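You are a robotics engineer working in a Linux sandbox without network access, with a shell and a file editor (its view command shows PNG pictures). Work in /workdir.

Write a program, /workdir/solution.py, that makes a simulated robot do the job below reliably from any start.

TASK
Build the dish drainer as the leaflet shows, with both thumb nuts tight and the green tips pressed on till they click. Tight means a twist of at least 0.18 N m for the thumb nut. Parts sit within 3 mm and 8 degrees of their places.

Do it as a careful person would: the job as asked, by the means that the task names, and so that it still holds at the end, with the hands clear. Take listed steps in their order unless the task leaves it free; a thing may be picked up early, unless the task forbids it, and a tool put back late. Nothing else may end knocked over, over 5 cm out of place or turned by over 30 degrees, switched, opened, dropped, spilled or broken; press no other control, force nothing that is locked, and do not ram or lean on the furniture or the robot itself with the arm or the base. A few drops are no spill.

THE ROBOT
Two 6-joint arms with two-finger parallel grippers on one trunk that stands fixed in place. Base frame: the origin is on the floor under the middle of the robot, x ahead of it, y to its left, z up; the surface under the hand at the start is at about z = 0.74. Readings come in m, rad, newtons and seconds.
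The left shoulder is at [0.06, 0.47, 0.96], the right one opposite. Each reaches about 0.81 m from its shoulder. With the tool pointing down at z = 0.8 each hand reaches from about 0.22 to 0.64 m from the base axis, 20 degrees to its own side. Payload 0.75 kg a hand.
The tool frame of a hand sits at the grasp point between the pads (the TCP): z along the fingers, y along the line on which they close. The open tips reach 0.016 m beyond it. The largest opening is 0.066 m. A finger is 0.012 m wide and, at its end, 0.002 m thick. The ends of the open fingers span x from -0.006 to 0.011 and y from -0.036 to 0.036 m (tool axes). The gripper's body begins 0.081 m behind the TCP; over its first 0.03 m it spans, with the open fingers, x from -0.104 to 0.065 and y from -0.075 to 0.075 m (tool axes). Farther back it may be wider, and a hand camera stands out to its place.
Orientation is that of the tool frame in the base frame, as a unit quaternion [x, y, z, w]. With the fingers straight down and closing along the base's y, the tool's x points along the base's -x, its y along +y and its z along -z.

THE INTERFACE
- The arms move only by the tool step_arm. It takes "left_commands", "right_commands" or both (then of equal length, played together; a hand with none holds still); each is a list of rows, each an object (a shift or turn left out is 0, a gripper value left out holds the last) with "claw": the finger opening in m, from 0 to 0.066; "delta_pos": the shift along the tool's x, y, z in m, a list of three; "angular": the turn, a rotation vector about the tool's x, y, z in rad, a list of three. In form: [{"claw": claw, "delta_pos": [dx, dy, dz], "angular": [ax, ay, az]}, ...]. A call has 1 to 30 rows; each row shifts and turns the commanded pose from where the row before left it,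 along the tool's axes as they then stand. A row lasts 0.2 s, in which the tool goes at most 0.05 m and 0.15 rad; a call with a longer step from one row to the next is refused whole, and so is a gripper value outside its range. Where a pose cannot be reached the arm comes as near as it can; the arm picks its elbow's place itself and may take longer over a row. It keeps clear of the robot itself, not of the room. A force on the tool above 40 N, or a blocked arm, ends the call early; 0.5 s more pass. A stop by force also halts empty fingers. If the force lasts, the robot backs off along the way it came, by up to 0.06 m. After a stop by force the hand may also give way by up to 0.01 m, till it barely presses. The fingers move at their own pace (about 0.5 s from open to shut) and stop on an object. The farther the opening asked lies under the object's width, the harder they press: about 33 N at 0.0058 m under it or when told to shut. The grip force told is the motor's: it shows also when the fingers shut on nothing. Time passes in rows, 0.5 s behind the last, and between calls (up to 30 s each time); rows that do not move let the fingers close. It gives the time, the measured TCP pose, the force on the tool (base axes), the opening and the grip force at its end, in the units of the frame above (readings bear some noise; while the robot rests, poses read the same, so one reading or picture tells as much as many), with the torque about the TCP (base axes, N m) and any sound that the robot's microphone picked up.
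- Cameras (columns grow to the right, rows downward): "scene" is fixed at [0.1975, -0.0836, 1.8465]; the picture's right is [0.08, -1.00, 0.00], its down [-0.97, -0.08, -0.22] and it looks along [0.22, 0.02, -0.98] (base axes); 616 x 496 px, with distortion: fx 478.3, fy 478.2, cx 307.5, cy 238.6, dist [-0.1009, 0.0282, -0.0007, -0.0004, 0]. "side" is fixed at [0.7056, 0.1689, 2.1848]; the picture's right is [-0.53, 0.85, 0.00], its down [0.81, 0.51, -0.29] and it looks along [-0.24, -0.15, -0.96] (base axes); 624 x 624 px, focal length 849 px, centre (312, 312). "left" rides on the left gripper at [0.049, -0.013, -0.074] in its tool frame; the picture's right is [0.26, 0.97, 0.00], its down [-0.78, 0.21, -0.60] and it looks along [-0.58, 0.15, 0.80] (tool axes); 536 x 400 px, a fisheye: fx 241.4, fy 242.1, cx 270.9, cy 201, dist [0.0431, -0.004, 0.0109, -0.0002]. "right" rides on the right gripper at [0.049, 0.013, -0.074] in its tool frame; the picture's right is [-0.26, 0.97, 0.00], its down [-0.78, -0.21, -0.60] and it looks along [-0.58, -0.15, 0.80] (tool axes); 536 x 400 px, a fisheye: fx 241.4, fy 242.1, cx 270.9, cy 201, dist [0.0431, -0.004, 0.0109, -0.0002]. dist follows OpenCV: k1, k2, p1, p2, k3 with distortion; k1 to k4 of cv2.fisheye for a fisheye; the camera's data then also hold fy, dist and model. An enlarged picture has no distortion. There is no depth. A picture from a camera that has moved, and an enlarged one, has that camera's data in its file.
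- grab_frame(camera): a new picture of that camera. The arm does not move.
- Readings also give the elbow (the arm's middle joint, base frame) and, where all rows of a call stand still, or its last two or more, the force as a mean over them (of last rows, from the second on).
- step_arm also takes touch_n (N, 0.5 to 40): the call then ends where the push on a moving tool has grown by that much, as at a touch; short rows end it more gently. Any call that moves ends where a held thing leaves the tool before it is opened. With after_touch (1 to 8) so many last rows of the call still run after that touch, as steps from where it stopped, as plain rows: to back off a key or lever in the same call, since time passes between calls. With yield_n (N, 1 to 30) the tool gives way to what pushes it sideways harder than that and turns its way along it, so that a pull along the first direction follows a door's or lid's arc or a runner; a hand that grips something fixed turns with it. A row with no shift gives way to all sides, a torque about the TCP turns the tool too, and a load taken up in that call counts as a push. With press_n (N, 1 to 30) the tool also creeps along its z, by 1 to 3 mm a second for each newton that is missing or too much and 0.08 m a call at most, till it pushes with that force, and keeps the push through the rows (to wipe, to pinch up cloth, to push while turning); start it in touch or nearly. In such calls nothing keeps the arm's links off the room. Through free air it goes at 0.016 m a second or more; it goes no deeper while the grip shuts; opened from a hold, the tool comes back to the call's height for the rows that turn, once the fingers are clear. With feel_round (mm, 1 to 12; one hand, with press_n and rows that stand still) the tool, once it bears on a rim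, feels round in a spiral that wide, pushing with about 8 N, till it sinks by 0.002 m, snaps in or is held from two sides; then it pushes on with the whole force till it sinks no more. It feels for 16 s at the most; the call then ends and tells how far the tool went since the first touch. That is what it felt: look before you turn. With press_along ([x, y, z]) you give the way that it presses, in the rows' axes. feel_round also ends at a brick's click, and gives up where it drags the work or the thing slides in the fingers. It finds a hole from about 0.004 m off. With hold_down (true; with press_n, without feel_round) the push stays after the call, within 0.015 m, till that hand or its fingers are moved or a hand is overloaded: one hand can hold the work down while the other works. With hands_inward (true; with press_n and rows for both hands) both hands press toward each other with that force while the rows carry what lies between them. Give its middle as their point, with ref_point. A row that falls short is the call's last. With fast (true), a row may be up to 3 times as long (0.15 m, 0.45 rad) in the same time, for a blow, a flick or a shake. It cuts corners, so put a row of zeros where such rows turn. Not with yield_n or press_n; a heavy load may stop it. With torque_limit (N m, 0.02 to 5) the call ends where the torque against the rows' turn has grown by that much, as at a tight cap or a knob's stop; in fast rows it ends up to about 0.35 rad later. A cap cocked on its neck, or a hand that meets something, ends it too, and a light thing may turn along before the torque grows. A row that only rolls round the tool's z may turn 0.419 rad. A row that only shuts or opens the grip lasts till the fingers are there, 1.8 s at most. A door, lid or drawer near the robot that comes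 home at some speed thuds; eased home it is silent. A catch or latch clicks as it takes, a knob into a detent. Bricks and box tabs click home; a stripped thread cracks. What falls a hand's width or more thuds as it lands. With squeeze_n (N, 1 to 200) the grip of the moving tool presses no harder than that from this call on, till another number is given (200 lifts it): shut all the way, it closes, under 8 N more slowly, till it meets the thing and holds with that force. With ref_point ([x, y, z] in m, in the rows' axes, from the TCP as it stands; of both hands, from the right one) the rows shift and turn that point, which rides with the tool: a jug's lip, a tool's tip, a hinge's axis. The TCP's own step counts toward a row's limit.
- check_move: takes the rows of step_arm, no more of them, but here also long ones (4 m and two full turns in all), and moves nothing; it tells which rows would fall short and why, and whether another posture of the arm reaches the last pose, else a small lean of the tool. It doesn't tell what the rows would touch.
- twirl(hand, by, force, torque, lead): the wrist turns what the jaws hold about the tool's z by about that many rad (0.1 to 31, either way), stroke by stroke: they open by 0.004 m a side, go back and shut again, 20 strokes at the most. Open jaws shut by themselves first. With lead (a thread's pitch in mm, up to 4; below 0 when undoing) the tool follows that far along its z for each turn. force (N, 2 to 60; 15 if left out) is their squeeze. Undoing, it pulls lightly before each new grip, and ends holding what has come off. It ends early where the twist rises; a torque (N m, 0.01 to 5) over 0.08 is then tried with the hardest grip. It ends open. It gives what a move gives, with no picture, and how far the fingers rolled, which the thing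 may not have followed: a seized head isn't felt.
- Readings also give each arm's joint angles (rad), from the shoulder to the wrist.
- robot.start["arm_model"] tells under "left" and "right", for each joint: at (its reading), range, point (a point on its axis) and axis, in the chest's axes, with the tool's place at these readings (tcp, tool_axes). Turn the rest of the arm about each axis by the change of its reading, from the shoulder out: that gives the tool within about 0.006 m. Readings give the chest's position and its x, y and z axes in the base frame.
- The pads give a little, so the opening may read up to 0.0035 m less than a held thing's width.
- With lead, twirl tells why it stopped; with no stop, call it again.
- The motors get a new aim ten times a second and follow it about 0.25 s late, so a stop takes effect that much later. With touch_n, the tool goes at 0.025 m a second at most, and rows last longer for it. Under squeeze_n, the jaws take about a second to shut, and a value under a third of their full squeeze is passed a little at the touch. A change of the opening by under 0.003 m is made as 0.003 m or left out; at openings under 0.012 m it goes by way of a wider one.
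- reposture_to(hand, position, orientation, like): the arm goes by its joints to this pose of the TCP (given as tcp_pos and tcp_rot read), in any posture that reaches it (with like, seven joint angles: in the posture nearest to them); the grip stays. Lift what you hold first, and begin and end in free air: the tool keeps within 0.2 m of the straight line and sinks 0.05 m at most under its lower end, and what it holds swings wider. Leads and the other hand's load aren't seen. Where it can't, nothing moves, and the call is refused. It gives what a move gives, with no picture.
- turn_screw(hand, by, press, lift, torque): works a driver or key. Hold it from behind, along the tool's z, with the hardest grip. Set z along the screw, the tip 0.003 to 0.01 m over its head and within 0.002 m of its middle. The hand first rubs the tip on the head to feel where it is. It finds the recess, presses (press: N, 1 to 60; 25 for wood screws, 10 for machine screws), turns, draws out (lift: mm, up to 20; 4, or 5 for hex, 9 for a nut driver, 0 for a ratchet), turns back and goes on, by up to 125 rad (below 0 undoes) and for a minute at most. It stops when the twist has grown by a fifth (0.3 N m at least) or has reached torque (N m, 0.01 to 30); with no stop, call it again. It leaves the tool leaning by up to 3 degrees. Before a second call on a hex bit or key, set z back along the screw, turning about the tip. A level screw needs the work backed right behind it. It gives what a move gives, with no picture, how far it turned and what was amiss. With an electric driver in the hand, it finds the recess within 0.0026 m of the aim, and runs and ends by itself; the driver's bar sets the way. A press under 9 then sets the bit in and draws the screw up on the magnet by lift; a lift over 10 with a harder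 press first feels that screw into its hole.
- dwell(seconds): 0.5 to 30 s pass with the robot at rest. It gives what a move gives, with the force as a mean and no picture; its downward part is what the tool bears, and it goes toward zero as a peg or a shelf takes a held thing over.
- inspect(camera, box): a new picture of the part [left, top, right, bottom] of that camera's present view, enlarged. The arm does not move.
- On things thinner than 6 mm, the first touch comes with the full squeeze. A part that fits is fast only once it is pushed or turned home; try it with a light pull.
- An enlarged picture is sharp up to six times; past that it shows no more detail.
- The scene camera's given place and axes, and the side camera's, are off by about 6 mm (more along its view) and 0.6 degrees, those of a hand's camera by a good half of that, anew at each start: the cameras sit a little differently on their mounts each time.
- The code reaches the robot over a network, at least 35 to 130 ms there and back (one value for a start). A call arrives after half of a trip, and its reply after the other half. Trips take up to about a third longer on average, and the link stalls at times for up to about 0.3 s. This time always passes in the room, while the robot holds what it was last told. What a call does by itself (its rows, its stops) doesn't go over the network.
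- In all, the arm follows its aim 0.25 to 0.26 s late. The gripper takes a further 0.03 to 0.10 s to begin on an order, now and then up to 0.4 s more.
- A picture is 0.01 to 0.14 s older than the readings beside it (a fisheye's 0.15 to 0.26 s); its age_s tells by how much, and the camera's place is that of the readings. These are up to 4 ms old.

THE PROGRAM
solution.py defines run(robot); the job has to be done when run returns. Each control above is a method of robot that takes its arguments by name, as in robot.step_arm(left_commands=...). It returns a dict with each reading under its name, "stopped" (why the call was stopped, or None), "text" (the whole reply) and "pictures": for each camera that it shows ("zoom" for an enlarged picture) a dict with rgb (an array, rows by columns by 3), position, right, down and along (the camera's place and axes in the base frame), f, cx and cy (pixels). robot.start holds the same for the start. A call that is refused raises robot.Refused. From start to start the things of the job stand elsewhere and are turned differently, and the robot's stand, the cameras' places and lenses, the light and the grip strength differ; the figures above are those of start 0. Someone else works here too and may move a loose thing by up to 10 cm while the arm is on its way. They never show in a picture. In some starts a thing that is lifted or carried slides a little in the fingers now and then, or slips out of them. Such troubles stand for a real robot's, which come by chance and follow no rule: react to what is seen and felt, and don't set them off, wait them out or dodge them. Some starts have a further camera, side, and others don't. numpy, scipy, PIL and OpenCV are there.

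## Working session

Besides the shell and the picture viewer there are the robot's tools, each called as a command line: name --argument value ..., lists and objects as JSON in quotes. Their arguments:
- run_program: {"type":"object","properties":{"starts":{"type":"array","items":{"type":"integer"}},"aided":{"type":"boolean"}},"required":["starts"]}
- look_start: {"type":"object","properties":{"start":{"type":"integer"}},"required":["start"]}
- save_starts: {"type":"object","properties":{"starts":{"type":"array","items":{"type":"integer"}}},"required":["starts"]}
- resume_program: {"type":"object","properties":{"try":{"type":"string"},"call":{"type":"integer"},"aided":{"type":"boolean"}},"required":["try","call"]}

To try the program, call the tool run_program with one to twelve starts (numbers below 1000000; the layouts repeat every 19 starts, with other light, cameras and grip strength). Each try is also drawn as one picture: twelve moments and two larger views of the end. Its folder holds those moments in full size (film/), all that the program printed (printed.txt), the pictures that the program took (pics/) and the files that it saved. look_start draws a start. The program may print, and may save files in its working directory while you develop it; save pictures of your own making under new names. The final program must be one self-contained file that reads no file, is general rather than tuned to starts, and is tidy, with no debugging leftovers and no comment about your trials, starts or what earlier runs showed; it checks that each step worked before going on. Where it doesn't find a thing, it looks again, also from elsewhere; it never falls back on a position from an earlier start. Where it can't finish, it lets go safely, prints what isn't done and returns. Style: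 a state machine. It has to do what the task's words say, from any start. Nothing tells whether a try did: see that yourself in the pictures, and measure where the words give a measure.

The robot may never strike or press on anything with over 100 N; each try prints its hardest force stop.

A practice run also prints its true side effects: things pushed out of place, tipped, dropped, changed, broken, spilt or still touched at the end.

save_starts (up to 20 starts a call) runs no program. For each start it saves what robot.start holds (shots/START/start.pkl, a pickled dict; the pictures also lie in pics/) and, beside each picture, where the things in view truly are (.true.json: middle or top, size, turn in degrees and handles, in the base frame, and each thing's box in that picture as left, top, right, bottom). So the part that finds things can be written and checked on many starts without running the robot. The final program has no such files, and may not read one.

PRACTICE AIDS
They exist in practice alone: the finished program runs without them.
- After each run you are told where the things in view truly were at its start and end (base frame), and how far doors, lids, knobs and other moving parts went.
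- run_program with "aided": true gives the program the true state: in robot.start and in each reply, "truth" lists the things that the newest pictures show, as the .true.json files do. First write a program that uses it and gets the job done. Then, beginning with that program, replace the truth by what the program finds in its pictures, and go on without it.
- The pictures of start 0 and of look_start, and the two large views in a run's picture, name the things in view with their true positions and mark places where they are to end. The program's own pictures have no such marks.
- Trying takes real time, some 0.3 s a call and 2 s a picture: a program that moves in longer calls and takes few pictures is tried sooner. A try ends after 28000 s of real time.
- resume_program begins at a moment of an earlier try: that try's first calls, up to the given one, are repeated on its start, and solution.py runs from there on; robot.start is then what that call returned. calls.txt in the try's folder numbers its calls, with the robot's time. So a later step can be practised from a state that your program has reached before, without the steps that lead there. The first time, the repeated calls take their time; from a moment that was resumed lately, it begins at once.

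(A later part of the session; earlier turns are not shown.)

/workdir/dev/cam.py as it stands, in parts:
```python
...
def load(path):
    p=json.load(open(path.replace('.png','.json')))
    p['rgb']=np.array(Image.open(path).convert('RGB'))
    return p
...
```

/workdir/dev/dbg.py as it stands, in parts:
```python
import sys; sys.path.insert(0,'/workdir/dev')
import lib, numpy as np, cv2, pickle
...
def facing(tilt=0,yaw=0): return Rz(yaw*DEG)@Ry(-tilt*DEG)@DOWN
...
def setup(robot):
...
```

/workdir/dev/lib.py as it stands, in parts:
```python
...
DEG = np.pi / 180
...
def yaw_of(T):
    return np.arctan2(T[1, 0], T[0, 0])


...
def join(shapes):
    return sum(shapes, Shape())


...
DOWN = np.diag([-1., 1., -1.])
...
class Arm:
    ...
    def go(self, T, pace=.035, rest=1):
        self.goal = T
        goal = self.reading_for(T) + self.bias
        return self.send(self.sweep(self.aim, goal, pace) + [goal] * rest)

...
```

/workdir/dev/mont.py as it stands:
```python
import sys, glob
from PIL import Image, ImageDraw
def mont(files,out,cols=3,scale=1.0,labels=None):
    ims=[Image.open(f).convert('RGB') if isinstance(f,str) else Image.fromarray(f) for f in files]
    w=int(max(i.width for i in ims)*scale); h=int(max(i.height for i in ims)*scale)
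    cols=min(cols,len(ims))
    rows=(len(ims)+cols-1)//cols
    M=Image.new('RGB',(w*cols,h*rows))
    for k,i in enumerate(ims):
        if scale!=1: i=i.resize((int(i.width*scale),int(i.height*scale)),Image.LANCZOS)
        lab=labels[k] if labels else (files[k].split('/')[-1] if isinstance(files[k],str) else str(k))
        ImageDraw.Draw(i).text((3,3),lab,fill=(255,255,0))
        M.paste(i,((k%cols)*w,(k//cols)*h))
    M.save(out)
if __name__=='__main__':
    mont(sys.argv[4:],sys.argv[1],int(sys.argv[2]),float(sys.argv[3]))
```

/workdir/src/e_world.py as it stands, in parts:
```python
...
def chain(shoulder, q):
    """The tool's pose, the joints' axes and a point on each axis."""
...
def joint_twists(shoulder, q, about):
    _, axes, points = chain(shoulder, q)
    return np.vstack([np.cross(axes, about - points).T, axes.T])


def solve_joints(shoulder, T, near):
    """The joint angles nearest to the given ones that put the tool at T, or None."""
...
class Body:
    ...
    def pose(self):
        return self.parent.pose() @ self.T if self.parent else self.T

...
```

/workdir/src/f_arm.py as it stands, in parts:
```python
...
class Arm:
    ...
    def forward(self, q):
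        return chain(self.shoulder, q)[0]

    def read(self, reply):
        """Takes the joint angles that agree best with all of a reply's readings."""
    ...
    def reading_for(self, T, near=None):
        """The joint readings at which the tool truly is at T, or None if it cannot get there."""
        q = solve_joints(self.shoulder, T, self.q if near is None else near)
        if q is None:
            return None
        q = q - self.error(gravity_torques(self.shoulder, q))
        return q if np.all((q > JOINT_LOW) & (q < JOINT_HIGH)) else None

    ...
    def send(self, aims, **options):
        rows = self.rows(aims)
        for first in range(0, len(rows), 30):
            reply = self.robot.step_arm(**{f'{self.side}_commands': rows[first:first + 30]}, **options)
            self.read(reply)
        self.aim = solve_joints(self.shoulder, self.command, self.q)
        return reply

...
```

```bash
cd /workdir; cat runs/012_start*/out.txt
```

```text
const 0 half [ 2.12 11.89  3.33  2.59  2.45  3.53] mid [ 0.26 11.6   0.29 -4.45 -4.92  2.3 ]
const 0.5 half [ 0.68 11.5   3.4   2.36 -0.41 -0.2 ] mid [ 0.87 14.63  7.18 -8.09 -7.61 -1.38]
const 1 half [ 0.94  6.21  1.56  0.46 -1.8   5.65] mid [ 0.11 15.57 10.51 -3.98 -9.14 -0.24]
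const 1.5 half [-0.6  -0.74  1.04  0.35 -3.17 -2.58] mid [ -1.32  15.     8.41  -5.25 -12.9   -2.87]
const 2 half [-0.52  0.27  1.45  1.03 -2.16 -1.47] mid [-0.98 11.89  3.33 -6.06 -8.09 -3.79]
const 2.5 half [ 0.36 -3.94 -0.16  0.56  1.03  0.1 ] mid [ -4.66   8.46   1.82 -10.18  -8.34  -4.12]
const 3 half [ 1.42 -0.63 -1.66 -0.31  1.36 -2.21] mid [ -6.37   3.48   4.78  -7.09 -11.8   -3.46]
decay 3 0.8 24 1 1 [ -2.76  15.09  13.86  -4.7  -11.16  -3.83] 5.6 [2.1, 1.8, -0.4]
decay 3 0.8 24 1 -1 [ -1.8   13.1   10.15  -5.45 -10.93  -2.2 ] 5.5 [-1.8, -1.6, -1.3]
decay 3 0.8 24 -1 1 [-3.89 21.69 12.37 -5.46 -9.36  2.04] 5.5 [4.0, 4.2, 0.0]
decay 3 0.8 24 -1 -1 [-4.49 10.39  1.96 -7.1  -3.86 -3.48] 5.6 [1.7, 1.4, -0.8]
decay 2.5 1 12 1 1 [ -1.13  19.06  16.21  -5.4  -12.71  -1.92] 3.1 [2.0, 0.5, 0.4]
decay 2.5 1 12 1 -1 [-2.4  11.75  7.92 -7.35 -9.19 -0.86] 3.2 [-1.2, -0.3, -0.5]
decay 2.5 1 12 -1 1 [ -2.37  13.7   10.59  -7.47 -17.06  -1.42] 3.1 [1.4, 1.2, 0.1]
decay 2.5 1 12 -1 -1 [ -3.22  14.25  18.9   -7.32 -11.29  -3.8 ] 3.2 [0.6, 0.2, 0.4]
decay 2 0.8 24 1 1 [ -2.37  16.31  10.82  -6.06 -10.84  -1.53] 5.6 [0.9, 1.1, -1.0]
decay 2 0.8 24 1 -1 [ -2.03  17.01  14.16  -6.74 -11.49   2.08] 5.5 [2.7, 3.0, -0.5]
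decay 2 0.8 24 -1 1 [ -4.38   9.6    8.27  -7.06 -11.1   -5.46] 5.6 [-2.4, -2.5, -0.8]
decay 2 0.8 24 -1 -1 [ -4.4   11.76   9.25  -6.7  -12.86  -1.5 ] 5.6 [-2.5, -2.1, -1.8]
const 0 half [ 2.68 11.67  1.7  -0.15  4.53  4.61] mid [ 1.36 13.33  1.79 -7.53 -2.93  4.22]
const 0.5 half [0.2  6.8  0.2  4.51 2.45 1.1 ] mid [-0.15 13.12  3.81 -7.55 -4.98  2.7 ]
const 1 half [-0.79  4.14 -1.08  1.42 -0.55 -3.32] mid [-0.41 16.87  9.12 -7.48 -6.51  4.88]
const 1.5 half [-0.25  0.34 -1.21  1.33  1.05  0.77] mid [-0.82 16.83 11.38 -5.95 -6.88  4.69]
const 2 half [ 1.93  1.52  1.26 -0.53 -2.34  2.31] mid [ -2.54  15.35   8.21  -9.71 -10.44   4.44]
const 2.5 half [-0.32 -1.68 -5.26  0.36  4.19  0.85] mid [ -2.04  12.83   7.5   -9.97 -10.47   4.54]
const 3 half [-1.19 -2.39  1.18 -1.73 -1.72 -1.52] mid [ -1.59  11.75  13.03 -12.15 -11.06   3.91]
decay 3 0.8 24 1 1 [ -2.4   13.51  11.08 -10.4  -14.36   5.41] 5.6 [-3.0, -3.2, -1.8]
decay 3 0.8 24 1 -1 [ -3.91  13.87  17.37  -9.24 -16.41   1.5 ] 5.6 [-2.0, -2.6, -0.4]
decay 3 0.8 24 -1 1 [-2.21 11.29  3.48 -8.61 -6.13  0.2 ] 5.5 [1.6, 1.9, 0.9]
decay 3 0.8 24 -1 -1 [-4.25 16.93 11.49 -5.32 -3.52 -3.55] 5.6 [3.1, 3.4, -0.3]
decay 2.5 1 12 1 1 [ -0.92  12.82   4.97  -6.79 -10.71   3.72] 3.2 [-1.7, -2.3, -1.0]
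decay 2.5 1 12 1 -1 [-2.59 13.01 12.27 -8.59 -8.11  2.02] 3.2 [1.7, 1.5, 0.6]
decay 2.5 1 12 -1 1 [ -3.17  18.53  14.13  -9.02 -14.88  -0.2 ] 3.2 [1.7, 1.8, -0.4]
decay 2.5 1 12 -1 -1 [-1.73 17.02 15.93 -9.3  -7.36  3.61] 3.1 [1.3, 1.8, 0.2]
decay 2 0.8 24 1 1 [-3.19 16.72  7.13 -5.29 -7.49  1.48] 5.6 [1.2, 0.4, -0.5]
decay 2 0.8 24 1 -1 [-4.39 17.44  9.63 -5.29 -5.51 -1.61] 5.6 [0.4, 0.1, -1.1]
decay 2 0.8 24 -1 1 [-2.72 12.02 13.29 -8.94 -9.73 -0.01] 5.6 [3.3, 1.9, 1.3]
decay 2 0.8 24 -1 -1 [ -4.32  11.7   13.49  -8.79 -10.    -3.28] 5.6 [-1.0, -0.6, -0.7]
```

```bash
cd /workdir; cat > dev/s1.py <<'EOF'
import pickle,numpy as np,sys
sys.path.insert(0,'dev'); from lib import *
np.set_printoptions(precision=1,suppress=True,linewidth=200)
o=pickle.load(open('runs/011_start1/seq.pkl','rb'))
sh=np.array([.06,-.47,.96]); q0=solve_joints(sh,pose((.36,-.14,.93),DOWN),np.array([.8,.3,1.4,0,1.4,.8])); J=joint_twists(sh,q0,np.array([.36,-.14,.93])); Q=np.kron(np.eye(2),Rz(-q0[0]))
print(q0)
for k in ('roll','waist','pitch'):
    D=o[k]*1e3; print(k)
    for d in D[:30]: print('%5.1f'%d[:6].sum(),' '.join('%5.1f'%x for x in d[6:]-D[0,6:]),' | err',' '.join('%5.1f'%x for x in Q@J@(d[6:]-D[0,6:]-d[:6])))
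EOF
python3 dev/s1.py
```

```text
[0.8 0.4 1.5 0.  1.3 0.8]
roll
  1.5   0.0   0.0   0.0   0.0   0.0   0.0  | err  -0.0   0.0  -0.0  -0.0   0.0   1.5
  3.0  -0.0   0.1  -0.2  -0.0  -0.2  -0.0  | err   0.1  -0.0   0.0  -0.0  -0.3   3.0
  4.5   0.1   0.3  -0.6  -0.5  -7.4   3.5  | err   1.6  -0.1   0.0  -0.5  -7.7   1.2
  6.0   0.6   0.4  -0.3  -1.7  -8.0   7.1  | err   1.7  -0.1  -0.1  -1.6  -7.9   0.1
  7.5   0.6   0.4  -0.3  -1.7  -8.0   7.1  | err   1.7  -0.1  -0.1  -1.6  -7.9   1.6
  9.0   0.6   0.9  -0.6  -1.7  -7.9   7.1  | err   1.7  -0.1  -0.2  -1.6  -7.6   3.1
 10.5   0.5   0.9  -0.6  -1.6  -7.9  12.4  | err   1.7  -0.1  -0.2  -1.5  -7.6  -0.9
 12.0   0.5   1.0  -0.8  -1.6  -8.1  12.4  | err   1.8  -0.1  -0.2  -1.5  -7.8   0.6
 13.5   0.5   1.0  -0.8  -1.6  -8.1  12.4  | err   1.8  -0.1  -0.2  -1.5  -7.8   2.1
 15.0   0.5   1.0  -0.8  -1.6  -8.1  12.4  | err   1.8  -0.1  -0.2  -1.5  -7.8   3.6
 16.5   0.6   0.9  -0.9  -1.7  -8.0  17.0  | err   1.8  -0.1  -0.2  -1.6  -7.9   0.6
 18.0   0.6   1.0  -0.8  -1.7  -8.1  19.0  | err   1.8  -0.1  -0.2  -1.6  -7.8   0.1
 19.5   0.6   1.0  -0.8  -1.7  -8.1  19.0  | err   1.8  -0.1  -0.2  -1.6  -7.8   1.6
 21.0   0.5   1.1  -0.6  -1.8  -8.1  19.0  | err   1.8  -0.1  -0.3  -1.7  -7.6   3.0
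 22.5   0.7   1.2  -0.7  -1.9  -8.2  23.7  | err   1.8  -0.1  -0.3  -1.8  -7.7   0.1
 24.0   0.7   1.2  -0.7  -1.9  -8.2  23.7  | err   1.8  -0.1  -0.3  -1.8  -7.7   1.6
 25.5   0.7   1.2  -0.7  -1.9  -8.2  23.7  | err   1.8  -0.1  -0.3  -1.8  -7.7   3.1
 27.0   0.7   1.3  -0.6  -1.9  -8.3  23.7  | err   1.8  -0.1  -0.4  -1.8  -7.6   4.5
 28.5   0.6   1.2  -0.7  -1.7  -8.2  33.0  | err   1.8  -0.1  -0.3  -1.6  -7.7  -3.4
 30.0   0.6   1.3  -1.0  -1.7  -7.6  33.0  | err   1.8  -0.1  -0.3  -1.6  -7.3  -1.9
 31.5   0.7   1.3  -1.1  -1.7  -7.7  33.1  | err   1.8  -0.0  -0.3  -1.6  -7.5  -0.4
 33.0   0.6   1.8  -1.9  -1.7  -7.3  33.0  | err   2.0  -0.1  -0.2  -1.6  -7.4   1.0
 31.5   0.6   1.9  -1.9  -1.7  -7.4  33.0  | err   2.0  -0.1  -0.3  -1.6  -7.3  -0.5
 30.0   0.7   1.5  -1.0  -1.7  -7.8  33.1  | err   1.8  -0.0  -0.4  -1.6  -7.4  -1.9
 28.5   0.6   1.4  -0.6  -1.7  -8.4  33.0  | err   1.8  -0.1  -0.5  -1.6  -7.5  -3.5
 27.0   0.8   1.9  -0.3  -2.1  -8.2  33.2  | err   1.7  -0.0  -0.7  -2.0  -6.7  -4.7
 25.5   1.0   1.9  -0.1  -2.1  -8.3  33.3  | err   1.6   0.0  -0.8  -2.0  -6.4  -6.2
 24.0   0.9   1.9  -0.0  -2.1  -8.2  33.2  | err   1.6  -0.0  -0.8  -2.0  -6.3  -7.7
 22.5   0.8   1.7   0.1  -1.8  -8.6  25.7  | err   1.6   0.0  -0.8  -1.7  -6.7  -1.9
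 21.0   0.9   1.8   0.3  -1.7  -8.6  25.8  | err   1.6   0.1  -0.9  -1.7  -6.5  -3.3
waist
  0.7   0.0   0.0   0.0   0.0   0.0   0.0  | err   0.0  -0.3   0.0   0.0   0.0  -0.7
  1.4   0.1   0.1  -0.1  -0.2  -0.1   0.0  | err   0.0  -0.6   0.0  -0.2  -0.1  -1.3
  2.1   0.2   0.5  -1.0  -0.2   0.4   0.1  | err   0.2  -0.9   0.1  -0.2  -0.1  -2.0
  2.8   0.2   0.5  -1.0  -0.2   0.4   0.1  | err   0.2  -1.2   0.1  -0.2  -0.1  -2.7
  3.5   0.2   0.5  -1.0  -0.2   0.4   0.1  | err   0.2  -1.5   0.1  -0.2  -0.1  -3.4
  4.2   1.8   0.5  -1.3  -0.1   0.8  -0.1  | err   0.2  -1.1   0.2  -0.1  -0.0  -2.3
  4.9   1.8   0.5  -1.3  -0.1   0.8  -0.1  | err   0.2  -1.4   0.2  -0.1  -0.0  -3.0
  5.6   1.8   0.5  -1.3  -0.1   0.8  -0.1  | err   0.2  -1.7   0.2  -0.1  -0.0  -3.7
  6.3   3.3   0.6  -1.5  -0.2   0.7  -0.3  | err   0.3  -1.4   0.2  -0.2  -0.2  -2.7
  7.0   3.3   0.6  -1.5  -0.2   0.7  -0.3  | err   0.3  -1.7   0.2  -0.2  -0.2  -3.4
  7.7   4.6   0.5  -1.4  -0.4   0.7  -0.5  | err   0.2  -1.5   0.2  -0.4  -0.1  -2.4
  8.4   6.1   0.5  -1.3  -0.5   0.8  -0.7  | err   0.2  -1.1   0.2  -0.5  -0.1  -1.4
  9.1   6.1   0.5  -1.3  -0.5   0.8  -0.7  | err   0.2  -1.4   0.2  -0.5  -0.1  -2.1
  9.8   6.0   0.6  -1.5  -0.6   0.7  -0.8  | err   0.3  -1.8   0.2  -0.5  -0.2  -2.8
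 10.5   6.0   0.6  -1.5  -0.6   0.7  -0.8  | err   0.3  -2.1   0.2  -0.5  -0.2  -3.5
 11.2   7.2   0.7  -1.9  -0.6   1.8  -1.1  | err   0.2  -1.9   0.2  -0.6   0.6  -2.7
 11.9   7.2   0.8  -1.9  -0.6   2.7  -1.1  | err  -0.0  -2.2   0.2  -0.5   1.7  -3.4
 12.6   7.9   1.3  -1.8  -0.2   2.3  -0.9  | err   0.0  -2.1  -0.1  -0.2   1.8  -3.8
 13.3   8.7   1.3  -1.9  -0.3   3.6  -0.5  | err  -0.2  -2.1  -0.0  -0.3   3.0  -4.0
 14.0   8.8   2.2  -3.4  -0.4   4.4  -0.4  | err   0.1  -2.4  -0.0  -0.4   3.2  -4.6
 14.7   9.7   1.5  -3.4  -0.3   4.5  -0.1  | err   0.0  -2.3   0.3  -0.2   2.6  -4.8
 15.4  10.7   1.5  -3.4  -0.3   4.5  -1.7  | err   0.1  -2.2   0.3  -0.3   2.6  -3.0
 14.7  10.7   1.5  -3.4  -0.3   4.5  -1.7  | err   0.1  -1.9   0.3  -0.3   2.6  -2.3
 14.0  10.7   1.6  -3.5  -0.6   4.4  -2.5  | err   0.1  -1.6   0.3  -0.6   2.4  -0.6
 13.3  10.6   1.6  -3.5  -0.5   4.4  -5.1  | err   0.1  -1.3   0.3  -0.4   2.4   2.6
 12.6  10.7   1.6  -3.6  -0.4   4.3  -5.1  | err   0.1  -0.9   0.3  -0.4   2.3   3.3
 11.9  10.7   1.6  -3.6  -0.4   4.3  -5.1  | err   0.1  -0.6   0.3  -0.4   2.3   4.0
 11.2  10.7   1.6  -3.6  -0.4   4.3  -7.1  | err   0.1  -0.3   0.3  -0.4   2.3   6.7
 10.5  10.6   1.9  -4.1  -0.5   4.5  -7.1  | err   0.2  -0.0   0.3  -0.4   2.3   7.4
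  9.8  10.7   1.8  -4.2  -0.6   4.6  -4.5  | err   0.2   0.3   0.4  -0.6   2.2   5.6
pitch
  1.5   0.0   0.0   0.0   0.0   0.0   0.0  | err   0.3  -0.0   0.0  -0.0  -1.5   0.0
  3.0  -1.5  -0.5   0.5   0.2   1.6   0.2  | err   0.2  -0.6   0.1   0.2  -1.5  -1.7
  4.5  -1.6  -0.5  -0.0   0.1   2.8   0.1  | err   0.4  -0.7   0.2   0.1  -2.2  -1.8
  6.0  -2.5   0.1  -0.1   0.4   5.2  -1.4  | err   0.2  -1.1  -0.0   0.4  -0.8  -1.2
  7.5  -2.5   0.0  -0.2   0.4   5.3  -1.4  | err   0.5  -1.1   0.1   0.4  -2.4  -1.2
  9.0  -2.4   0.1  -0.3  -0.1   5.7  -1.3  | err   0.8  -1.1   0.0  -0.1  -3.5  -1.0
 10.5  -2.5   0.2  -0.1  -0.1   5.6  -1.4  | err   1.0  -1.1  -0.1  -0.1  -4.8  -1.1
 12.0  -2.5  -0.1  -0.1   0.1  17.7  -1.4  | err  -1.1  -1.1   0.1   0.1   5.5  -1.1
 13.5  -2.5  -0.3  -0.1   0.1  17.8  -1.4  | err  -0.8  -1.1   0.2   0.1   3.9  -1.1
 15.0  -2.5  -0.3  -0.4   0.1  17.8  -1.4  | err  -0.4  -1.1   0.2   0.1   2.1  -1.1
 16.5  -2.3   0.1  -1.7  -0.4  19.1  -1.3  | err  -0.0  -1.1   0.5  -0.4   1.0  -0.9
 18.0  -2.3   0.4  -2.0  -0.5  19.1  -1.3  | err   0.3  -1.1   0.4  -0.5  -0.5  -0.9
 19.5  -2.4   0.3  -1.6   0.1  19.3  -1.4  | err   0.5  -1.1   0.4   0.1  -1.6  -1.1
 21.0  -2.4  -0.1  -0.9   0.1  18.8  -1.4  | err   0.7  -1.1   0.3   0.1  -3.3  -1.1
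 22.5  -2.4  -0.1  -0.6   0.1  18.8  -1.4  | err   0.9  -1.1   0.2   0.1  -4.4  -1.1
 24.0  -2.4  -0.1  -0.3   0.1  18.9  -1.4  | err   1.1  -1.1   0.1   0.1  -5.6  -1.1
 25.5  -2.4  -0.1  -0.3   0.1  18.9  -1.4  | err   1.4  -1.1   0.1   0.1  -7.1  -1.1
 27.0  -2.0  -0.3  -0.4   0.0  32.3  -1.2  | err  -0.9  -0.9   0.2   0.0   4.6  -0.8
 28.5  -2.2  -0.3  -0.5   0.5  31.7  -1.3  | err  -0.5  -0.9   0.3   0.4   2.5  -1.0
 30.0  -2.2  -0.4  -0.6   0.5  31.9  -1.3  | err  -0.2  -0.9   0.3   0.4   0.9  -1.0
 31.5  -2.3  -0.4  -0.7   0.4  31.8  -1.4  | err   0.2  -0.9   0.4   0.4  -0.8  -1.0
 33.0  -2.3  -0.4  -0.7   0.4  31.8  -1.4  | err   0.5  -0.9   0.4   0.4  -2.3  -1.0
 31.5  -2.2  -0.4  -0.6   0.5  31.9  -1.3  | err   0.1  -0.9   0.3   0.4  -0.6  -1.0
 30.0  -2.3  -0.4  -0.4   0.4  31.8  -1.4  | err  -0.2  -0.9   0.3   0.4   1.1  -1.0
 28.5  -2.4  -0.3  -0.5   0.4  31.7  -1.4  | err  -0.5  -1.0   0.3   0.3   2.5  -1.1
 27.0  -2.4  -0.3  -0.5   0.4  31.7  -1.4  | err  -0.8  -1.0   0.3   0.3   4.0  -1.1
 25.5  -2.4  -0.3  -0.5   0.4  31.7  -1.4  | err  -1.1  -1.0   0.3   0.3   5.5  -1.1
 24.0  -2.4  -0.4  -0.6   0.4  31.9  -1.4  | err  -1.4  -1.0   0.3   0.3   6.9  -1.1
 22.5  -2.6  -0.2  -0.6   0.2  29.9  -1.5  | err  -1.3  -1.1   0.3   0.1   6.6  -1.2
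 21.0  -3.0  -0.2  -0.4   0.5  29.4  -1.7  | err  -1.6  -1.2   0.2   0.5   7.8  -1.5
```

```bash
cd /workdir; cat > solution.py <<'EOF'
import sys; sys.path.insert(0,'/workdir/dev')
from dbg import *
def run(robot):
    w,A,B=setup(robot); L,a=A['left'],A['right']
    L.go(pose((.33,.4,1.02),DOWN))
    a.go(pose((.40,-.12,.93),DOWN),rest=3); g=a.aim.copy()
    back=np.array([15,40,25,25,25,25])*1e-3; e5=np.eye(6)[5]
    f=open('out.txt','w'); rng=np.random.default_rng(0); out={}
    def P(*x): print(*x,file=f,flush=True)
    S=np.array([[1,1,1,1,1,1],[-1,-1,-1,-1,-1,-1],[1,1,-1,-1,1,-1],[-1,-1,1,1,-1,1],[1,-1,1,-1,-1,1],[-1,1,-1,1,1,-1],[1,-1,-1,1,-1,-1],[-1,1,1,-1,1,1]])
    def report(name,r):
        r=np.array(r)*1e3; out[name]=r
        mid=r.mean(0); half=((r-mid)*S).mean(0); res=r-mid-S*half
        P(name,'mid',mid.round(1),'half',half.round(1),'res',(res.std(0)*np.sqrt(8/6)).round(1))
    for amp,n in((0,8),(.004,8),(.012,8),(.04,8),(.012,20)):
        r=[]
        for s in S:
            a.send([g+s*back]*2+[g+s*back*k for k in(.6,.3,.1)]+[g+amp*e5*(-1)**k for k in range(n)]+[g]); r.append(a.q-g)
        report('roll %g %d'%(amp,n),r)
    def rep(q):
        T=a.forward(q); t=robot.reposture_to(hand='right',position=T[:3,3].tolist(),orientation=Rotation.from_matrix(T[:3,:3]).as_quat().tolist()); a.read(t); return t
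    r=[]
    for s in S:
        rep(g+s*back); t=rep(g); r.append(a.q-g)
    report('reposture',r); P(t['text'][:300])
    pickle.dump(out,open('o.pkl','wb'))
EOF
```

```text
(no output)
```

run_program --starts '[1]'

```text
start 1: the program ran to its end; ended at 173 s after 58 calls; force stops 0; side effects: none; picture: runs/013_start1/film.png
truly, at the start (base frame, m): dish drainer base middle [0.4, 0.015, 0.752], turned -92.0 degrees; plate hoop middle [0.368, 0.415, 0.793], turned -90.0 degrees; plate hoop middle [0.368, 0.371, 0.793], turned -90.0 degrees; plate hoop middle [0.368, 0.327, 0.793], turned -90.0 degrees; plate hoop middle [0.368, 0.283, 0.793], turned -90.0 degrees; plate hoop middle [0.368, 0.239, 0.793], turned -90.0 degrees; bottle peg middle [0.335, -0.248, 0.801], turned -90.0 degrees; bottle peg middle [0.397, -0.248, 0.801], turned -90.0 degrees; bottle peg middle [0.459, -0.248, 0.801], turned -90.0 degrees; bottle peg middle [0.521, -0.247, 0.801], turned -90.0 degrees; rail post middle [0.53, -0.362, 0.818], turned -90.0 degrees; rail post middle [0.47, -0.363, 0.818], turned -90.0 degrees; cloth rail middle [0.43, -0.423, 0.774], turned 0.0 degrees; cutlery cup middle [0.508, 0.38, 0.8], turned -90.0 degrees; cup divider middle [0.505, 0.265, 0.795], turned 0.0 degrees; peg tip middle [0.325, -0.305, 0.771], turned -90.0 degrees
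truly, at the end (base frame, m): dish drainer base middle [0.4, 0.015, 0.752], turned -92.0 degrees; plate hoop middle [0.368, 0.415, 0.793], turned -90.0 degrees; plate hoop middle [0.368, 0.371, 0.793], turned -90.0 degrees; plate hoop middle [0.368, 0.327, 0.793], turned -90.0 degrees; plate hoop middle [0.368, 0.283, 0.793], turned -90.0 degrees; plate hoop middle [0.368, 0.239, 0.793], turned -90.0 degrees; bottle peg middle [0.335, -0.248, 0.801], turned -90.0 degrees; bottle peg middle [0.397, -0.248, 0.801], turned -90.0 degrees; bottle peg middle [0.459, -0.248, 0.801], turned -90.0 degrees; bottle peg middle [0.521, -0.247, 0.801], turned -90.0 degrees; rail post middle [0.53, -0.362, 0.818], turned -90.0 degrees; rail post middle [0.47, -0.363, 0.818], turned -90.0 degrees; cloth rail middle [0.43, -0.423, 0.774], turned 0.0 degrees; cutlery cup middle [0.508, 0.38, 0.8], turned -90.0 degrees; cup divider middle [0.505, 0.265, 0.795], turned 0.0 degrees; peg tip middle [0.325, -0.305, 0.771], turned -90.0 degrees
```

```bash
cd /workdir; cat runs/013_start*/out.txt; python3 -c "
import pickle,numpy as np
np.set_printoptions(precision=1,suppress=True)
o=pickle.load(open('runs/013_start1/o.pkl','rb'))
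for k in ('roll 0 8','roll 0.012 20','reposture'): print(k); print(o[k])"
```

```text
roll 0 8 mid [ 0.1 15.4 -6.1 -6.6  5.5  1.6] half [ 3.  14.1  7.3  2.1  3.7  3.8] res [1.4 2.1 3.2 0.8 2.  2.4]
roll 0.004 8 mid [-0.2 15.7 -7.9 -5.7  8.8 -0.4] half [ 2.5 13.2  5.5  1.9  2.4  0.7] res [1.  1.5 1.4 2.1 2.7 1.9]
roll 0.012 8 mid [-0.2 15.9 -6.3 -5.4  7.1 -3.2] half [ 2.3 11.7  4.4  1.1  0.4  0.7] res [0.7 2.3 2.9 1.4 3.4 2. ]
roll 0.04 8 mid [-0.6 16.2 -6.4 -5.2  6.9 -4.3] half [ 2.1 11.8  3.4  0.4  0.  -1.2] res [0.7 1.8 1.9 1.2 1.9 2.1]
roll 0.012 20 mid [-0.6 17.6 -8.  -5.   7.7 -2.7] half [ 1.7 10.7  1.3  0.2  1.8 -0.6] res [0.9 1.3 3.9 1.5 2.7 1.7]
reposture mid [ 0.2 20.2  7.   0.5  0.5  0. ] half [ 2.1 16.7  8.4  3.3  6.9  3.9] res [1.2 1.5 3.9 3.  2.  4. ]
clock: 173.1
left_tcp_pos: [0.3285, 0.3994, 1.0173]
left_tcp_rot: [-0.001, 1.0, -0.007, -0.001]
left_wrist_force: [-0.3, 0.8, 0.4]
left_ft_torque: [-0.02, -0.02, 0.0]
left_width: 0.0659
left_grip_force: 0.0
left_joint angles: [0.246, -0.258, 0.0, 1.99, 0.016, 1.408, 0.244]
left_elbow: [0.042, 0.475,
roll 0 8
[[  3.5  25.9   5.   -4.8   6.1   6.3]
 [ -2.8   0.9  -9.2  -9.2   0.2  -1.4]
 [  4.1  31.8 -14.6  -9.3  10.1  -0.5]
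 [ -1.4   0.6   1.8  -4.9   2.5   3.4]
 [  3.7   1.3   0.   -9.    0.9   8.8]
 [ -2.9  32.1 -17.1  -3.6  11.5  -2. ]
 [  1.    2.3 -12.6  -4.8   3.6  -5.1]
 [ -4.9  28.4  -2.2  -7.3   9.3   3. ]]
roll 0.012 20
[[  0.9  27.4  -5.3  -3.9  10.2  -3.2]
 [ -2.2   6.   -5.5  -4.9   5.2  -1.6]
 [  1.4  28.  -10.3  -6.9   7.2  -1.5]
 [ -0.6   5.9  -5.6  -6.9   5.3  -3.6]
 [  1.    7.3  -8.9  -5.2   9.8  -5.9]
 [ -3.6  30.3 -16.2  -2.8  12.8  -3.5]
 [  1.    8.3  -5.   -5.5   3.1  -1.9]
 [ -2.9  27.5  -6.9  -4.    7.8  -0.5]]
reposture
[[ 0.4 35.5 13.7  6.8  4.3  1. ]
 [-2.2  2.7  3.2 -2.2 -6.5 -5.8]
 [ 3.  38.8 -5.8 -3.4  9.1 -2. ]
 [-1.3  4.8 15.6  1.1 -5.1 10.3]
 [ 2.1  1.7 20.4 -0.4 -8.9 -1.8]
 [-3.2 37.5 -3.7  7.2  8.1 -3.4]
 [ 3.4  4.7  1.  -0.  -5.2 -4.2]
 [-1.  35.9 11.9 -5.   8.3  6.1]]
```

```bash
cd /workdir; cat > dev/s1.py <<'EOF'
import pickle,numpy as np,sys
o=pickle.load(open('runs/011_start1/seq.pkl','rb'))
A,B=o['waist+']*1e3,o['pitch+']*1e3
for a,b in list(zip(A,B))[:34]: print('%5.1f'%a[:6].sum(),' '.join('%5.1f'%x for x in a[6:]-A[0,6:]-a[:6]),' || %5.1f'%b[:6].sum(),' '.join('%5.1f'%x for x in b[6:]-B[0,6:]-b[:6]))
EOF
python3 dev/s1.py
```

```text
  0.7  -0.7   0.0   0.0   0.0   0.0   0.0  ||   1.5   0.0   0.0   0.0   0.0  -1.5   0.0
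  1.4  -1.3  -0.5   0.3  -0.1  -0.1   0.6  ||   3.0  -0.2  -0.1   0.1   0.5  -3.4  -0.1
  2.1  -1.5  -0.8   0.2  -1.2   0.2  -2.4  ||   4.5  -0.2  -0.1   0.1   0.5  -4.9   1.9
  2.8  -0.8  -0.9  -0.0  -0.6  -0.2   0.7  ||   6.0   0.2  -0.2  -0.2  -0.2  -1.6  -0.7
  3.5  -1.6  -0.9  -0.2  -0.7   0.3  -3.1  ||   7.5   0.0  -0.2  -0.2   0.0  -5.4   2.0
  4.2  -1.8  -1.5   0.2  -1.2   0.3  -0.5  ||   9.0   0.0  -0.0   0.1  -0.1  -6.0  -1.4
  4.9  -2.9  -1.7   0.3  -0.1  -1.4  -3.1  ||  10.5  -0.1  -0.4   0.8   0.0  -8.4  -0.0
  5.6  -1.8  -2.3   0.9  -0.1  -2.5   1.4  ||  12.0   0.1  -0.7   2.2  -0.2  -9.7   3.2
  6.3  -2.4  -2.8   0.7  -0.1   2.1  -0.0  ||  13.5  -0.7  -1.3   2.8   0.5  -7.5  -1.8
  7.0  -2.3  -2.9   0.6  -0.0   2.2  -3.7  ||  15.0  -0.7  -1.7   3.8   0.2  -6.0  -0.3
  7.7  -2.6  -3.6   0.8  -0.6   1.8   1.1  ||  16.5  -0.7  -1.5   2.9   0.1  -7.7   1.7
  8.4  -1.7  -4.0   0.6  -0.4   2.2   0.4  ||  18.0  -0.6  -1.7   3.5  -0.0  -5.3   4.9
  9.1  -2.2  -4.1   0.4  -0.5   2.2   1.0  ||  19.5  -0.6  -1.7   3.5  -0.0  -6.9  -1.1
  9.8  -2.8  -4.2  -0.0  -0.7   2.3  -4.3  ||  21.0  -0.7  -1.6   3.8   0.0  -3.2  -1.2
 10.5  -1.8  -4.0   0.2  -0.2   0.3  -0.5  ||  22.5  -0.7  -1.5   2.9   0.0  -3.9   2.8
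 11.2  -2.1  -4.9   1.3  -0.7  -1.5   3.1  ||  24.0  -1.0  -1.6   2.7   0.2  -5.4  -0.5
 11.9  -3.1  -5.8   1.2  -0.8  -4.0  -1.6  ||  25.5  -0.8  -1.6   2.6  -0.1  -9.2   0.8
 12.6  -2.4  -6.0   0.6  -0.5  -0.9   1.5  ||  27.0  -0.9  -1.8   2.9   0.1  -6.9  -1.9
 13.3  -1.8  -5.3   0.6  -0.5  -2.0   0.4  ||  28.5  -0.8  -1.6   2.4   0.1  -6.4   2.8
 14.0  -2.5  -5.5   0.4  -0.4  -3.6  -0.2  ||  30.0  -0.7  -1.6   2.5  -0.3  -7.3  -1.7
 14.7  -2.2  -5.7   0.2  -0.6  -2.9   0.9  ||  31.5  -1.1  -2.4   2.8  -0.3  -6.1   3.5
 15.4  -2.8  -5.8   0.1  -0.7   0.1  -4.5  ||  33.0  -0.8  -2.1   2.5  -1.0  -3.7   0.9
 14.7  -1.8  -6.1   1.7  -0.8  -5.5  -1.5  ||  31.5  -1.0  -2.1   2.2  -0.7  -2.3   3.6
 14.0  -1.5  -6.3   1.8  -0.2  -2.6  -0.6  ||  30.0  -0.9  -2.3   2.2  -1.0  -0.7   2.9
 13.3  -0.4  -6.8   1.8  -0.7   0.4   2.2  ||  28.5  -1.0  -2.4   1.9  -0.5   0.4   0.7
 12.6  -0.2  -7.4   2.3  -0.5  -4.9  -1.7  ||  27.0  -1.1  -2.6   2.2  -0.6  -1.7   2.7
 11.9   0.6  -7.5   2.5  -0.5  -4.8  -3.7  ||  25.5  -1.3  -2.6   1.8  -0.3  -0.3   1.5
 11.2   1.2  -7.5   2.2  -0.8  -2.5  -0.6  ||  24.0  -1.0  -2.7   1.7  -1.1   1.3   2.8
 10.5   1.8  -7.6   2.1  -1.0  -1.1  -0.6  ||  22.5  -0.8  -3.1   1.9  -1.5  -6.1  -0.2
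  9.8   2.6  -7.8   1.7  -1.1   0.3   2.1  ||  21.0  -0.5  -2.9   2.2  -1.7  -5.4   5.1
  9.1   3.0  -7.8   1.5  -0.8   0.3  -1.9  ||  19.5  -0.7  -3.2   2.5  -1.3  -7.7   5.0
  8.4   3.7  -8.0   1.4  -0.9   0.5   2.7  ||  18.0  -0.9  -2.6   2.8  -1.8  -8.5  -1.6
  7.7   2.8  -7.8   1.0  -0.8   0.7  -0.5  ||  16.5  -1.0  -2.3   2.5  -1.4  -6.8   0.9
  7.0   4.0  -8.2   0.6  -1.2   1.5  -2.3  ||  15.0  -1.0  -2.3   2.2  -1.5  -7.0   2.9
```

```bash
cd /workdir; cat > solution.py <<'EOF'
import sys; sys.path.insert(0,'/workdir/dev')
from dbg import *
def run(robot):
    w,A,B=setup(robot); rng=np.random.default_rng(1); D={}; E=[]
    def rep(a,T):
        t=robot.reposture_to(hand=a.side,position=T[:3,3].tolist(),orientation=Rotation.from_matrix(T[:3,:3]).as_quat().tolist()); a.read(t); a.command=T; a.aim=solve_joints(a.shoulder,T,a.q)
    for a in A.values(): rep(a,pose((.38,.35*a.sign,1.03),DOWN))
    back=np.array([20,60,40,30,30,30])*1e-3; e5=np.eye(6)[5]
    for a in A.values():
        rows=[]
        while len(rows)<28:
            T=pose((rng.uniform(.28,.5),a.sign*rng.uniform(.02,.35),rng.uniform(.96,1.0)),facing(rng.uniform(-5,25),rng.uniform(-50,50)))
            g=a.reading_for(T)
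            if g is None or g[2]<.55: continue
            s=rng.choice([-1,1],6)
            for s in (s,-s):
                r=a.send([g-s*back]*2+[g-s*back*k for k in(.7,.45,.25,.1)]+[g+.012*e5*(-1)**k for k in range(2)]+[g]); rows.append(np.r_[g,a.q,s,a.torques,r[a.side+'_wrist_force'],r[a.side+'_ft_torque']])
        D[a.side]=np.array(rows); a.go(pose((.38,.35*a.sign,1.03),DOWN))
    pickle.dump(D,open('o.pkl','wb'))
EOF
cat > dev/s2.py <<'EOF'
import pickle,numpy as np,sys,glob
sys.path.insert(0,'dev'); from lib import *
np.set_printoptions(precision=1,suppress=True,linewidth=200)
for f in sorted(glob.glob('runs/014_*/o.pkl')):
  for side,D in pickle.load(open(f,'rb')).items():
    g,q,s,t=D[:,:6],D[:,6:12],D[:,12:18],D[:,18:24]; y=(g-q)*1e3; out=[]
    sh=np.array([.06,.47*(1 if side=='left' else -1),.96])
    tau=np.array([joint_twists(sh,qq,chain(sh,qq)[0][:3,3]).T@W for qq,W in zip(q,D[:,24:30])])
    for j in range(6):
        X=np.c_[np.ones(len(y)),s[:,j],t[:,j]] if j in(1,2,3,4) else np.c_[np.ones(len(y)),s[:,j]]
        c=np.linalg.lstsq(X,y[:,j],rcond=None)[0]; out.append('%s r%.1f T%.2f'%(c,(y[:,j]-X@c).std(),(tau[:,j]*s[:,j]).mean()))
    print(f[9:15],side[0],' | '.join(out))
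print(t.mean(0),t.std(0))
EOF
```

```text
(no output)
```

run_program --starts '[1,3,4]'

```text
start 1: the program ran to its end; ended at 170 s after 60 calls; force stops 0; side effects: none; picture: runs/014_start1/film.png
truly, at the start (base frame, m): dish drainer base middle [0.4, 0.015, 0.752], turned -92.0 degrees; plate hoop middle [0.368, 0.415, 0.793], turned -90.0 degrees; plate hoop middle [0.368, 0.371, 0.793], turned -90.0 degrees; plate hoop middle [0.368, 0.327, 0.793], turned -90.0 degrees; plate hoop middle [0.368, 0.283, 0.793], turned -90.0 degrees; plate hoop middle [0.368, 0.239, 0.793], turned -90.0 degrees; bottle peg middle [0.335, -0.248, 0.801], turned -90.0 degrees; bottle peg middle [0.397, -0.248, 0.801], turned -90.0 degrees; bottle peg middle [0.459, -0.248, 0.801], turned -90.0 degrees; bottle peg middle [0.521, -0.247, 0.801], turned -90.0 degrees; rail post middle [0.53, -0.362, 0.818], turned -90.0 degrees; rail post middle [0.47, -0.363, 0.818], turned -90.0 degrees; cloth rail middle [0.43, -0.423, 0.774], turned 0.0 degrees; cutlery cup middle [0.508, 0.38, 0.8], turned -90.0 degrees; cup divider middle [0.505, 0.265, 0.795], turned 0.0 degrees; peg tip middle [0.325, -0.305, 0.771], turned -90.0 degrees
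truly, at the end (base frame, m): dish drainer base middle [0.4, 0.015, 0.752], turned -92.0 degrees; plate hoop middle [0.368, 0.415, 0.793], turned -90.0 degrees; plate hoop middle [0.368, 0.371, 0.793], turned -90.0 degrees; plate hoop middle [0.368, 0.327, 0.793], turned -90.0 degrees; plate hoop middle [0.368, 0.283, 0.793], turned -90.0 degrees; plate hoop middle [0.368, 0.239, 0.793], turned -90.0 degrees; bottle peg middle [0.335, -0.248, 0.801], turned -90.0 degrees; bottle peg middle [0.397, -0.248, 0.801], turned -90.0 degrees; bottle peg middle [0.459, -0.248, 0.801], turned -90.0 degrees; bottle peg middle [0.521, -0.247, 0.801], turned -90.0 degrees; rail post middle [0.53, -0.362, 0.818], turned -90.0 degrees; rail post middle [0.47, -0.363, 0.818], turned -90.0 degrees; cloth rail middle [0.43, -0.423, 0.774], turned 0.0 degrees; cutlery cup middle [0.508, 0.38, 0.8], turned -90.0 degrees; cup divider middle [0.505, 0.265, 0.795], turned 0.0 degrees; peg tip middle [0.325, -0.305, 0.771], turned -90.0 degrees

start 3: the program ran to its end; ended at 172 s after 60 calls; force stops 0; side effects: none; picture: runs/014_start3/film.png
truly, at the start (base frame, m): dish drainer base middle [0.466, 0.003, 0.752], turned -91.0 degrees; plate hoop middle [0.368, 0.415, 0.793], turned -90.0 degrees; plate hoop middle [0.368, 0.371, 0.793], turned -90.0 degrees; plate hoop middle [0.368, 0.327, 0.793], turned -90.0 degrees; plate hoop middle [0.368, 0.283, 0.793], turned -90.0 degrees; plate hoop middle [0.368, 0.239, 0.793], turned -90.0 degrees; bottle peg middle [0.315, -0.236, 0.801], turned -94.0 degrees; bottle peg middle [0.377, -0.24, 0.801], turned -94.0 degrees; bottle peg middle [0.438, -0.244, 0.801], turned -94.0 degrees; bottle peg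 middle [0.5, -0.247, 0.801], turned -94.0 degrees; rail post middle [0.502, -0.363, 0.818], turned -94.0 degrees; rail post middle [0.442, -0.359, 0.818], turned -94.0 degrees; cloth rail middle [0.399, -0.416, 0.774], turned -4.0 degrees; cutlery cup middle [0.508, 0.38, 0.8], turned -90.0 degrees; cup divider middle [0.505, 0.265, 0.795], turned 0.0 degrees; peg tip middle [0.301, -0.292, 0.771], turned -94.0 degrees
truly, at the end (base frame, m): dish drainer base middle [0.466, 0.003, 0.752], turned -91.0 degrees; plate hoop middle [0.368, 0.415, 0.793], turned -90.0 degrees; plate hoop middle [0.368, 0.371, 0.793], turned -90.0 degrees; plate hoop middle [0.368, 0.327, 0.793], turned -90.0 degrees; plate hoop middle [0.368, 0.283, 0.793], turned -90.0 degrees; plate hoop middle [0.368, 0.239, 0.793], turned -90.0 degrees; bottle peg middle [0.315, -0.236, 0.801], turned -94.0 degrees; bottle peg middle [0.377, -0.24, 0.801], turned -94.0 degrees; bottle peg middle [0.438, -0.244, 0.801], turned -94.0 degrees; bottle peg middle [0.5, -0.247, 0.801], turned -94.0 degrees; rail post middle [0.502, -0.363, 0.818], turned -94.0 degrees; rail post middle [0.442, -0.359, 0.818], turned -94.0 degrees; cloth rail middle [0.399, -0.416, 0.774], turned -4.0 degrees; cutlery cup middle [0.508, 0.38, 0.8], turned -90.0 degrees; cup divider middle [0.505, 0.265, 0.795], turned 0.0 degrees; peg tip middle [0.301, -0.292, 0.771], turned -94.0 degrees

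start 4: the program ran to its end; ended at 171 s after 60 calls; force stops 0; side effects: none; picture: runs/014_start4/film.png
truly, at the start (base frame, m): dish drainer base middle [0.448, 0.014, 0.752], turned -93.0 degrees; plate hoop middle [0.383, 0.415, 0.793], turned -90.0 degrees; plate hoop middle [0.383, 0.371, 0.793], turned -90.0 degrees; plate hoop middle [0.383, 0.327, 0.793], turned -90.0 degrees; plate hoop middle [0.382, 0.283, 0.793], turned -90.0 degrees; plate hoop middle [0.382, 0.239, 0.793], turned -90.0 degrees; bottle peg middle [0.315, -0.242, 0.801], turned -88.0 degrees; bottle peg middle [0.377, -0.24, 0.801], turned -88.0 degrees; bottle peg middle [0.439, -0.238, 0.801], turned -88.0 degrees; bottle peg middle [0.501, -0.235, 0.801], turned -88.0 degrees; rail post middle [0.514, -0.35, 0.818], turned -88.0 degrees; rail post middle [0.454, -0.352, 0.818], turned -88.0 degrees; cloth rail middle [0.416, -0.414, 0.774], turned 2.0 degrees; cutlery cup middle [0.523, 0.38, 0.8], turned -90.0 degrees; cup divider middle [0.519, 0.265, 0.795], turned 0.0 degrees; peg tip middle [0.307, -0.3, 0.771], turned -88.0 degrees
truly, at the end (base frame, m): dish drainer base middle [0.448, 0.014, 0.752], turned -93.0 degrees; plate hoop middle [0.383, 0.415, 0.793], turned -90.0 degrees; plate hoop middle [0.383, 0.371, 0.793], turned -90.0 degrees; plate hoop middle [0.383, 0.327, 0.793], turned -90.0 degrees; plate hoop middle [0.382, 0.283, 0.793], turned -90.0 degrees; plate hoop middle [0.382, 0.239, 0.793], turned -90.0 degrees; bottle peg middle [0.315, -0.242, 0.801], turned -88.0 degrees; bottle peg middle [0.377, -0.24, 0.801], turned -88.0 degrees; bottle peg middle [0.439, -0.238, 0.801], turned -88.0 degrees; bottle peg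 middle [0.501, -0.235, 0.801], turned -88.0 degrees; rail post middle [0.514, -0.35, 0.818], turned -88.0 degrees; rail post middle [0.454, -0.352, 0.818], turned -88.0 degrees; cloth rail middle [0.416, -0.414, 0.774], turned 2.0 degrees; cutlery cup middle [0.523, 0.38, 0.8], turned -90.0 degrees; cup divider middle [0.519, 0.265, 0.795], turned 0.0 degrees; peg tip middle [0.307, -0.3, 0.771], turned -88.0 degrees
```

```bash
cd /workdir; python3 dev/s2.py
```

```text
start1 l [0.4 2. ] r1.5 T-0.01 | [ 0.1 10.8 -2.5] r2.8 T-0.37 | [ 33.6   6.5 -10.7] r4.5 T-1.27 | [  0.3   0.5 -14.6] r1.4 T-0.01 | [-1.4  2.6 -1.7] r3.3 T-0.34 | [2.7 0. ] r3.5 T-0.00
start1 r [0.2 2.3] r1.2 T-0.08 | [-1.4  9.9 -2.4] r2.5 T-0.34 | [-31.9   5.9   6.3] r2.2 T-1.02 | [  0.2   1.2 -14.1] r1.6 T0.04 | [  0.2   1.3 -20.2] r2.4 T0.36 | [3.6 0.4] r2.8 T-0.00
start3 l [1.2 1.7] r1.4 T-0.06 | [-0.6 10.3 -2.5] r2.9 T-0.26 | [12.5  4.4 -5.3] r3.2 T-0.76 | [  0.5  -0.  -13.3] r1.8 T0.00 | [-1.2  0.7 -0.5] r3.0 T-0.17 | [2.8 0.4] r2.7 T-0.01
start3 r [0.2 2.1] r1.5 T-0.04 | [-0.5 10.5 -2.4] r2.5 T-0.26 | [-1.8  6.2 -1.9] r2.5 T-1.01 | [ -0.8   1.7 -10. ] r2.1 T0.03 | [-0.5  1.4 -5.4] r2.2 T0.42 | [ 3.5 -0.3] r3.0 T0.00
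start4 l [1.4 1.1] r1.6 T-0.01 | [-0.3 11.9 -2.6] r2.7 T-0.30 | [-28.6   4.8   5.6] r3.9 T-0.74 | [ 0.4  1.3 -6.9] r2.0 T-0.02 | [-1.4  1.2 -0.4] r2.8 T0.03 | [ 4.4 -0.1] r2.8 T-0.00
start4 r [0.6 2.8] r1.1 T-0.07 | [-0.7 10.3 -2.5] r2.3 T-0.24 | [-23.8   5.3   4.2] r2.4 T-1.13 | [-1.1  1.7 -3. ] r1.9 T0.02 | [  0.3   1.4 -10.9] r1.8 T0.39 | [ 3.7 -0. ] r2.9 T-0.00
[0.  5.5 3.8 0.1 0.1 0. ] [0.  1.3 0.1 0.1 0.1 0. ]
```

```bash
cd /workdir; cat > dev/s3.py <<'EOF'
from dbg import *
class R: Refused=Exception
out=[]
for k in range(19):
    r=R(); r.start=pickle.load(open('shots/%d/start.pkl'%k,'rb')); w,A,B=setup(r)
    f=lambda T:'%4.0f %4.0f %5.1f'%(*(T[:2,3]*1e3),yaw_of(T)/DEG+90)
    print(k,'B',f(B['base'].T),' L',f(B['L'].T),' R',f(B['R'].T),'side' in r.start['pictures'])
    out.append([B[n].T for n in('base','L','R')])
pickle.dump(out,open('dev/layouts.pkl','wb'))
EOF
python3 dev/s3.py
```

```text
0 B  459   10   2.4  L  482  327  -0.0  R  454 -323   2.0 True
1 B  405   24  -3.1  L  437  333  -0.7  R  431 -324  -0.5 True
2 B  405   14   7.4  L  439  338  -3.7  R  434 -309   0.1 True
3 B  461    3  -0.0  L  420  324   0.6  R  403 -327  -3.0 True
4 B  441   10  -3.3  L  437  321  -0.4  R  405 -328   2.1 True
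5 B  447   -2  -4.8  L  426  324  -0.1  R  426 -335   0.8 True
6 B  446 -112   0.9  L  486  231   3.2  R  478 -424   3.0 True
7 B  448 -101  -3.5  L  478  228   0.0  R  476 -401  -0.1 True
8 B  458  -45   6.7  L  486  277  -0.0  R  487 -363   0.0 True
9 B  407    5  -2.0  L  427  334  -7.9  R  399 -332   0.6 True
10 B  446  -47  -3.3  L  440  279   6.4  R  430 -395  -0.1 True
11 B  459  -50  -5.4  L  486  283  -3.5  R  457 -385  -4.0 True
12 B  426   -0  -6.1  L  428  327   0.4  R  401 -329   0.2 True
13 B  429   16  -2.7  L  419  333   0.5  R  410 -325  -6.2 True
14 B  486    3  -6.9  L  538  334  -1.8  R  541 -321   1.7 True
15 B  509  -49   1.6  L  473  264  -0.5  R  460 -382   1.5 True
16 B  413    6  -6.8  L  441  327  -0.2  R  434 -322   0.2 True
17 B  412  -61   0.8  L  435  264  -1.0  R  425 -390   8.4 True
18 B  509  -37  -7.8  L  494  282  -1.5  R  492 -377  -0.6 True
```

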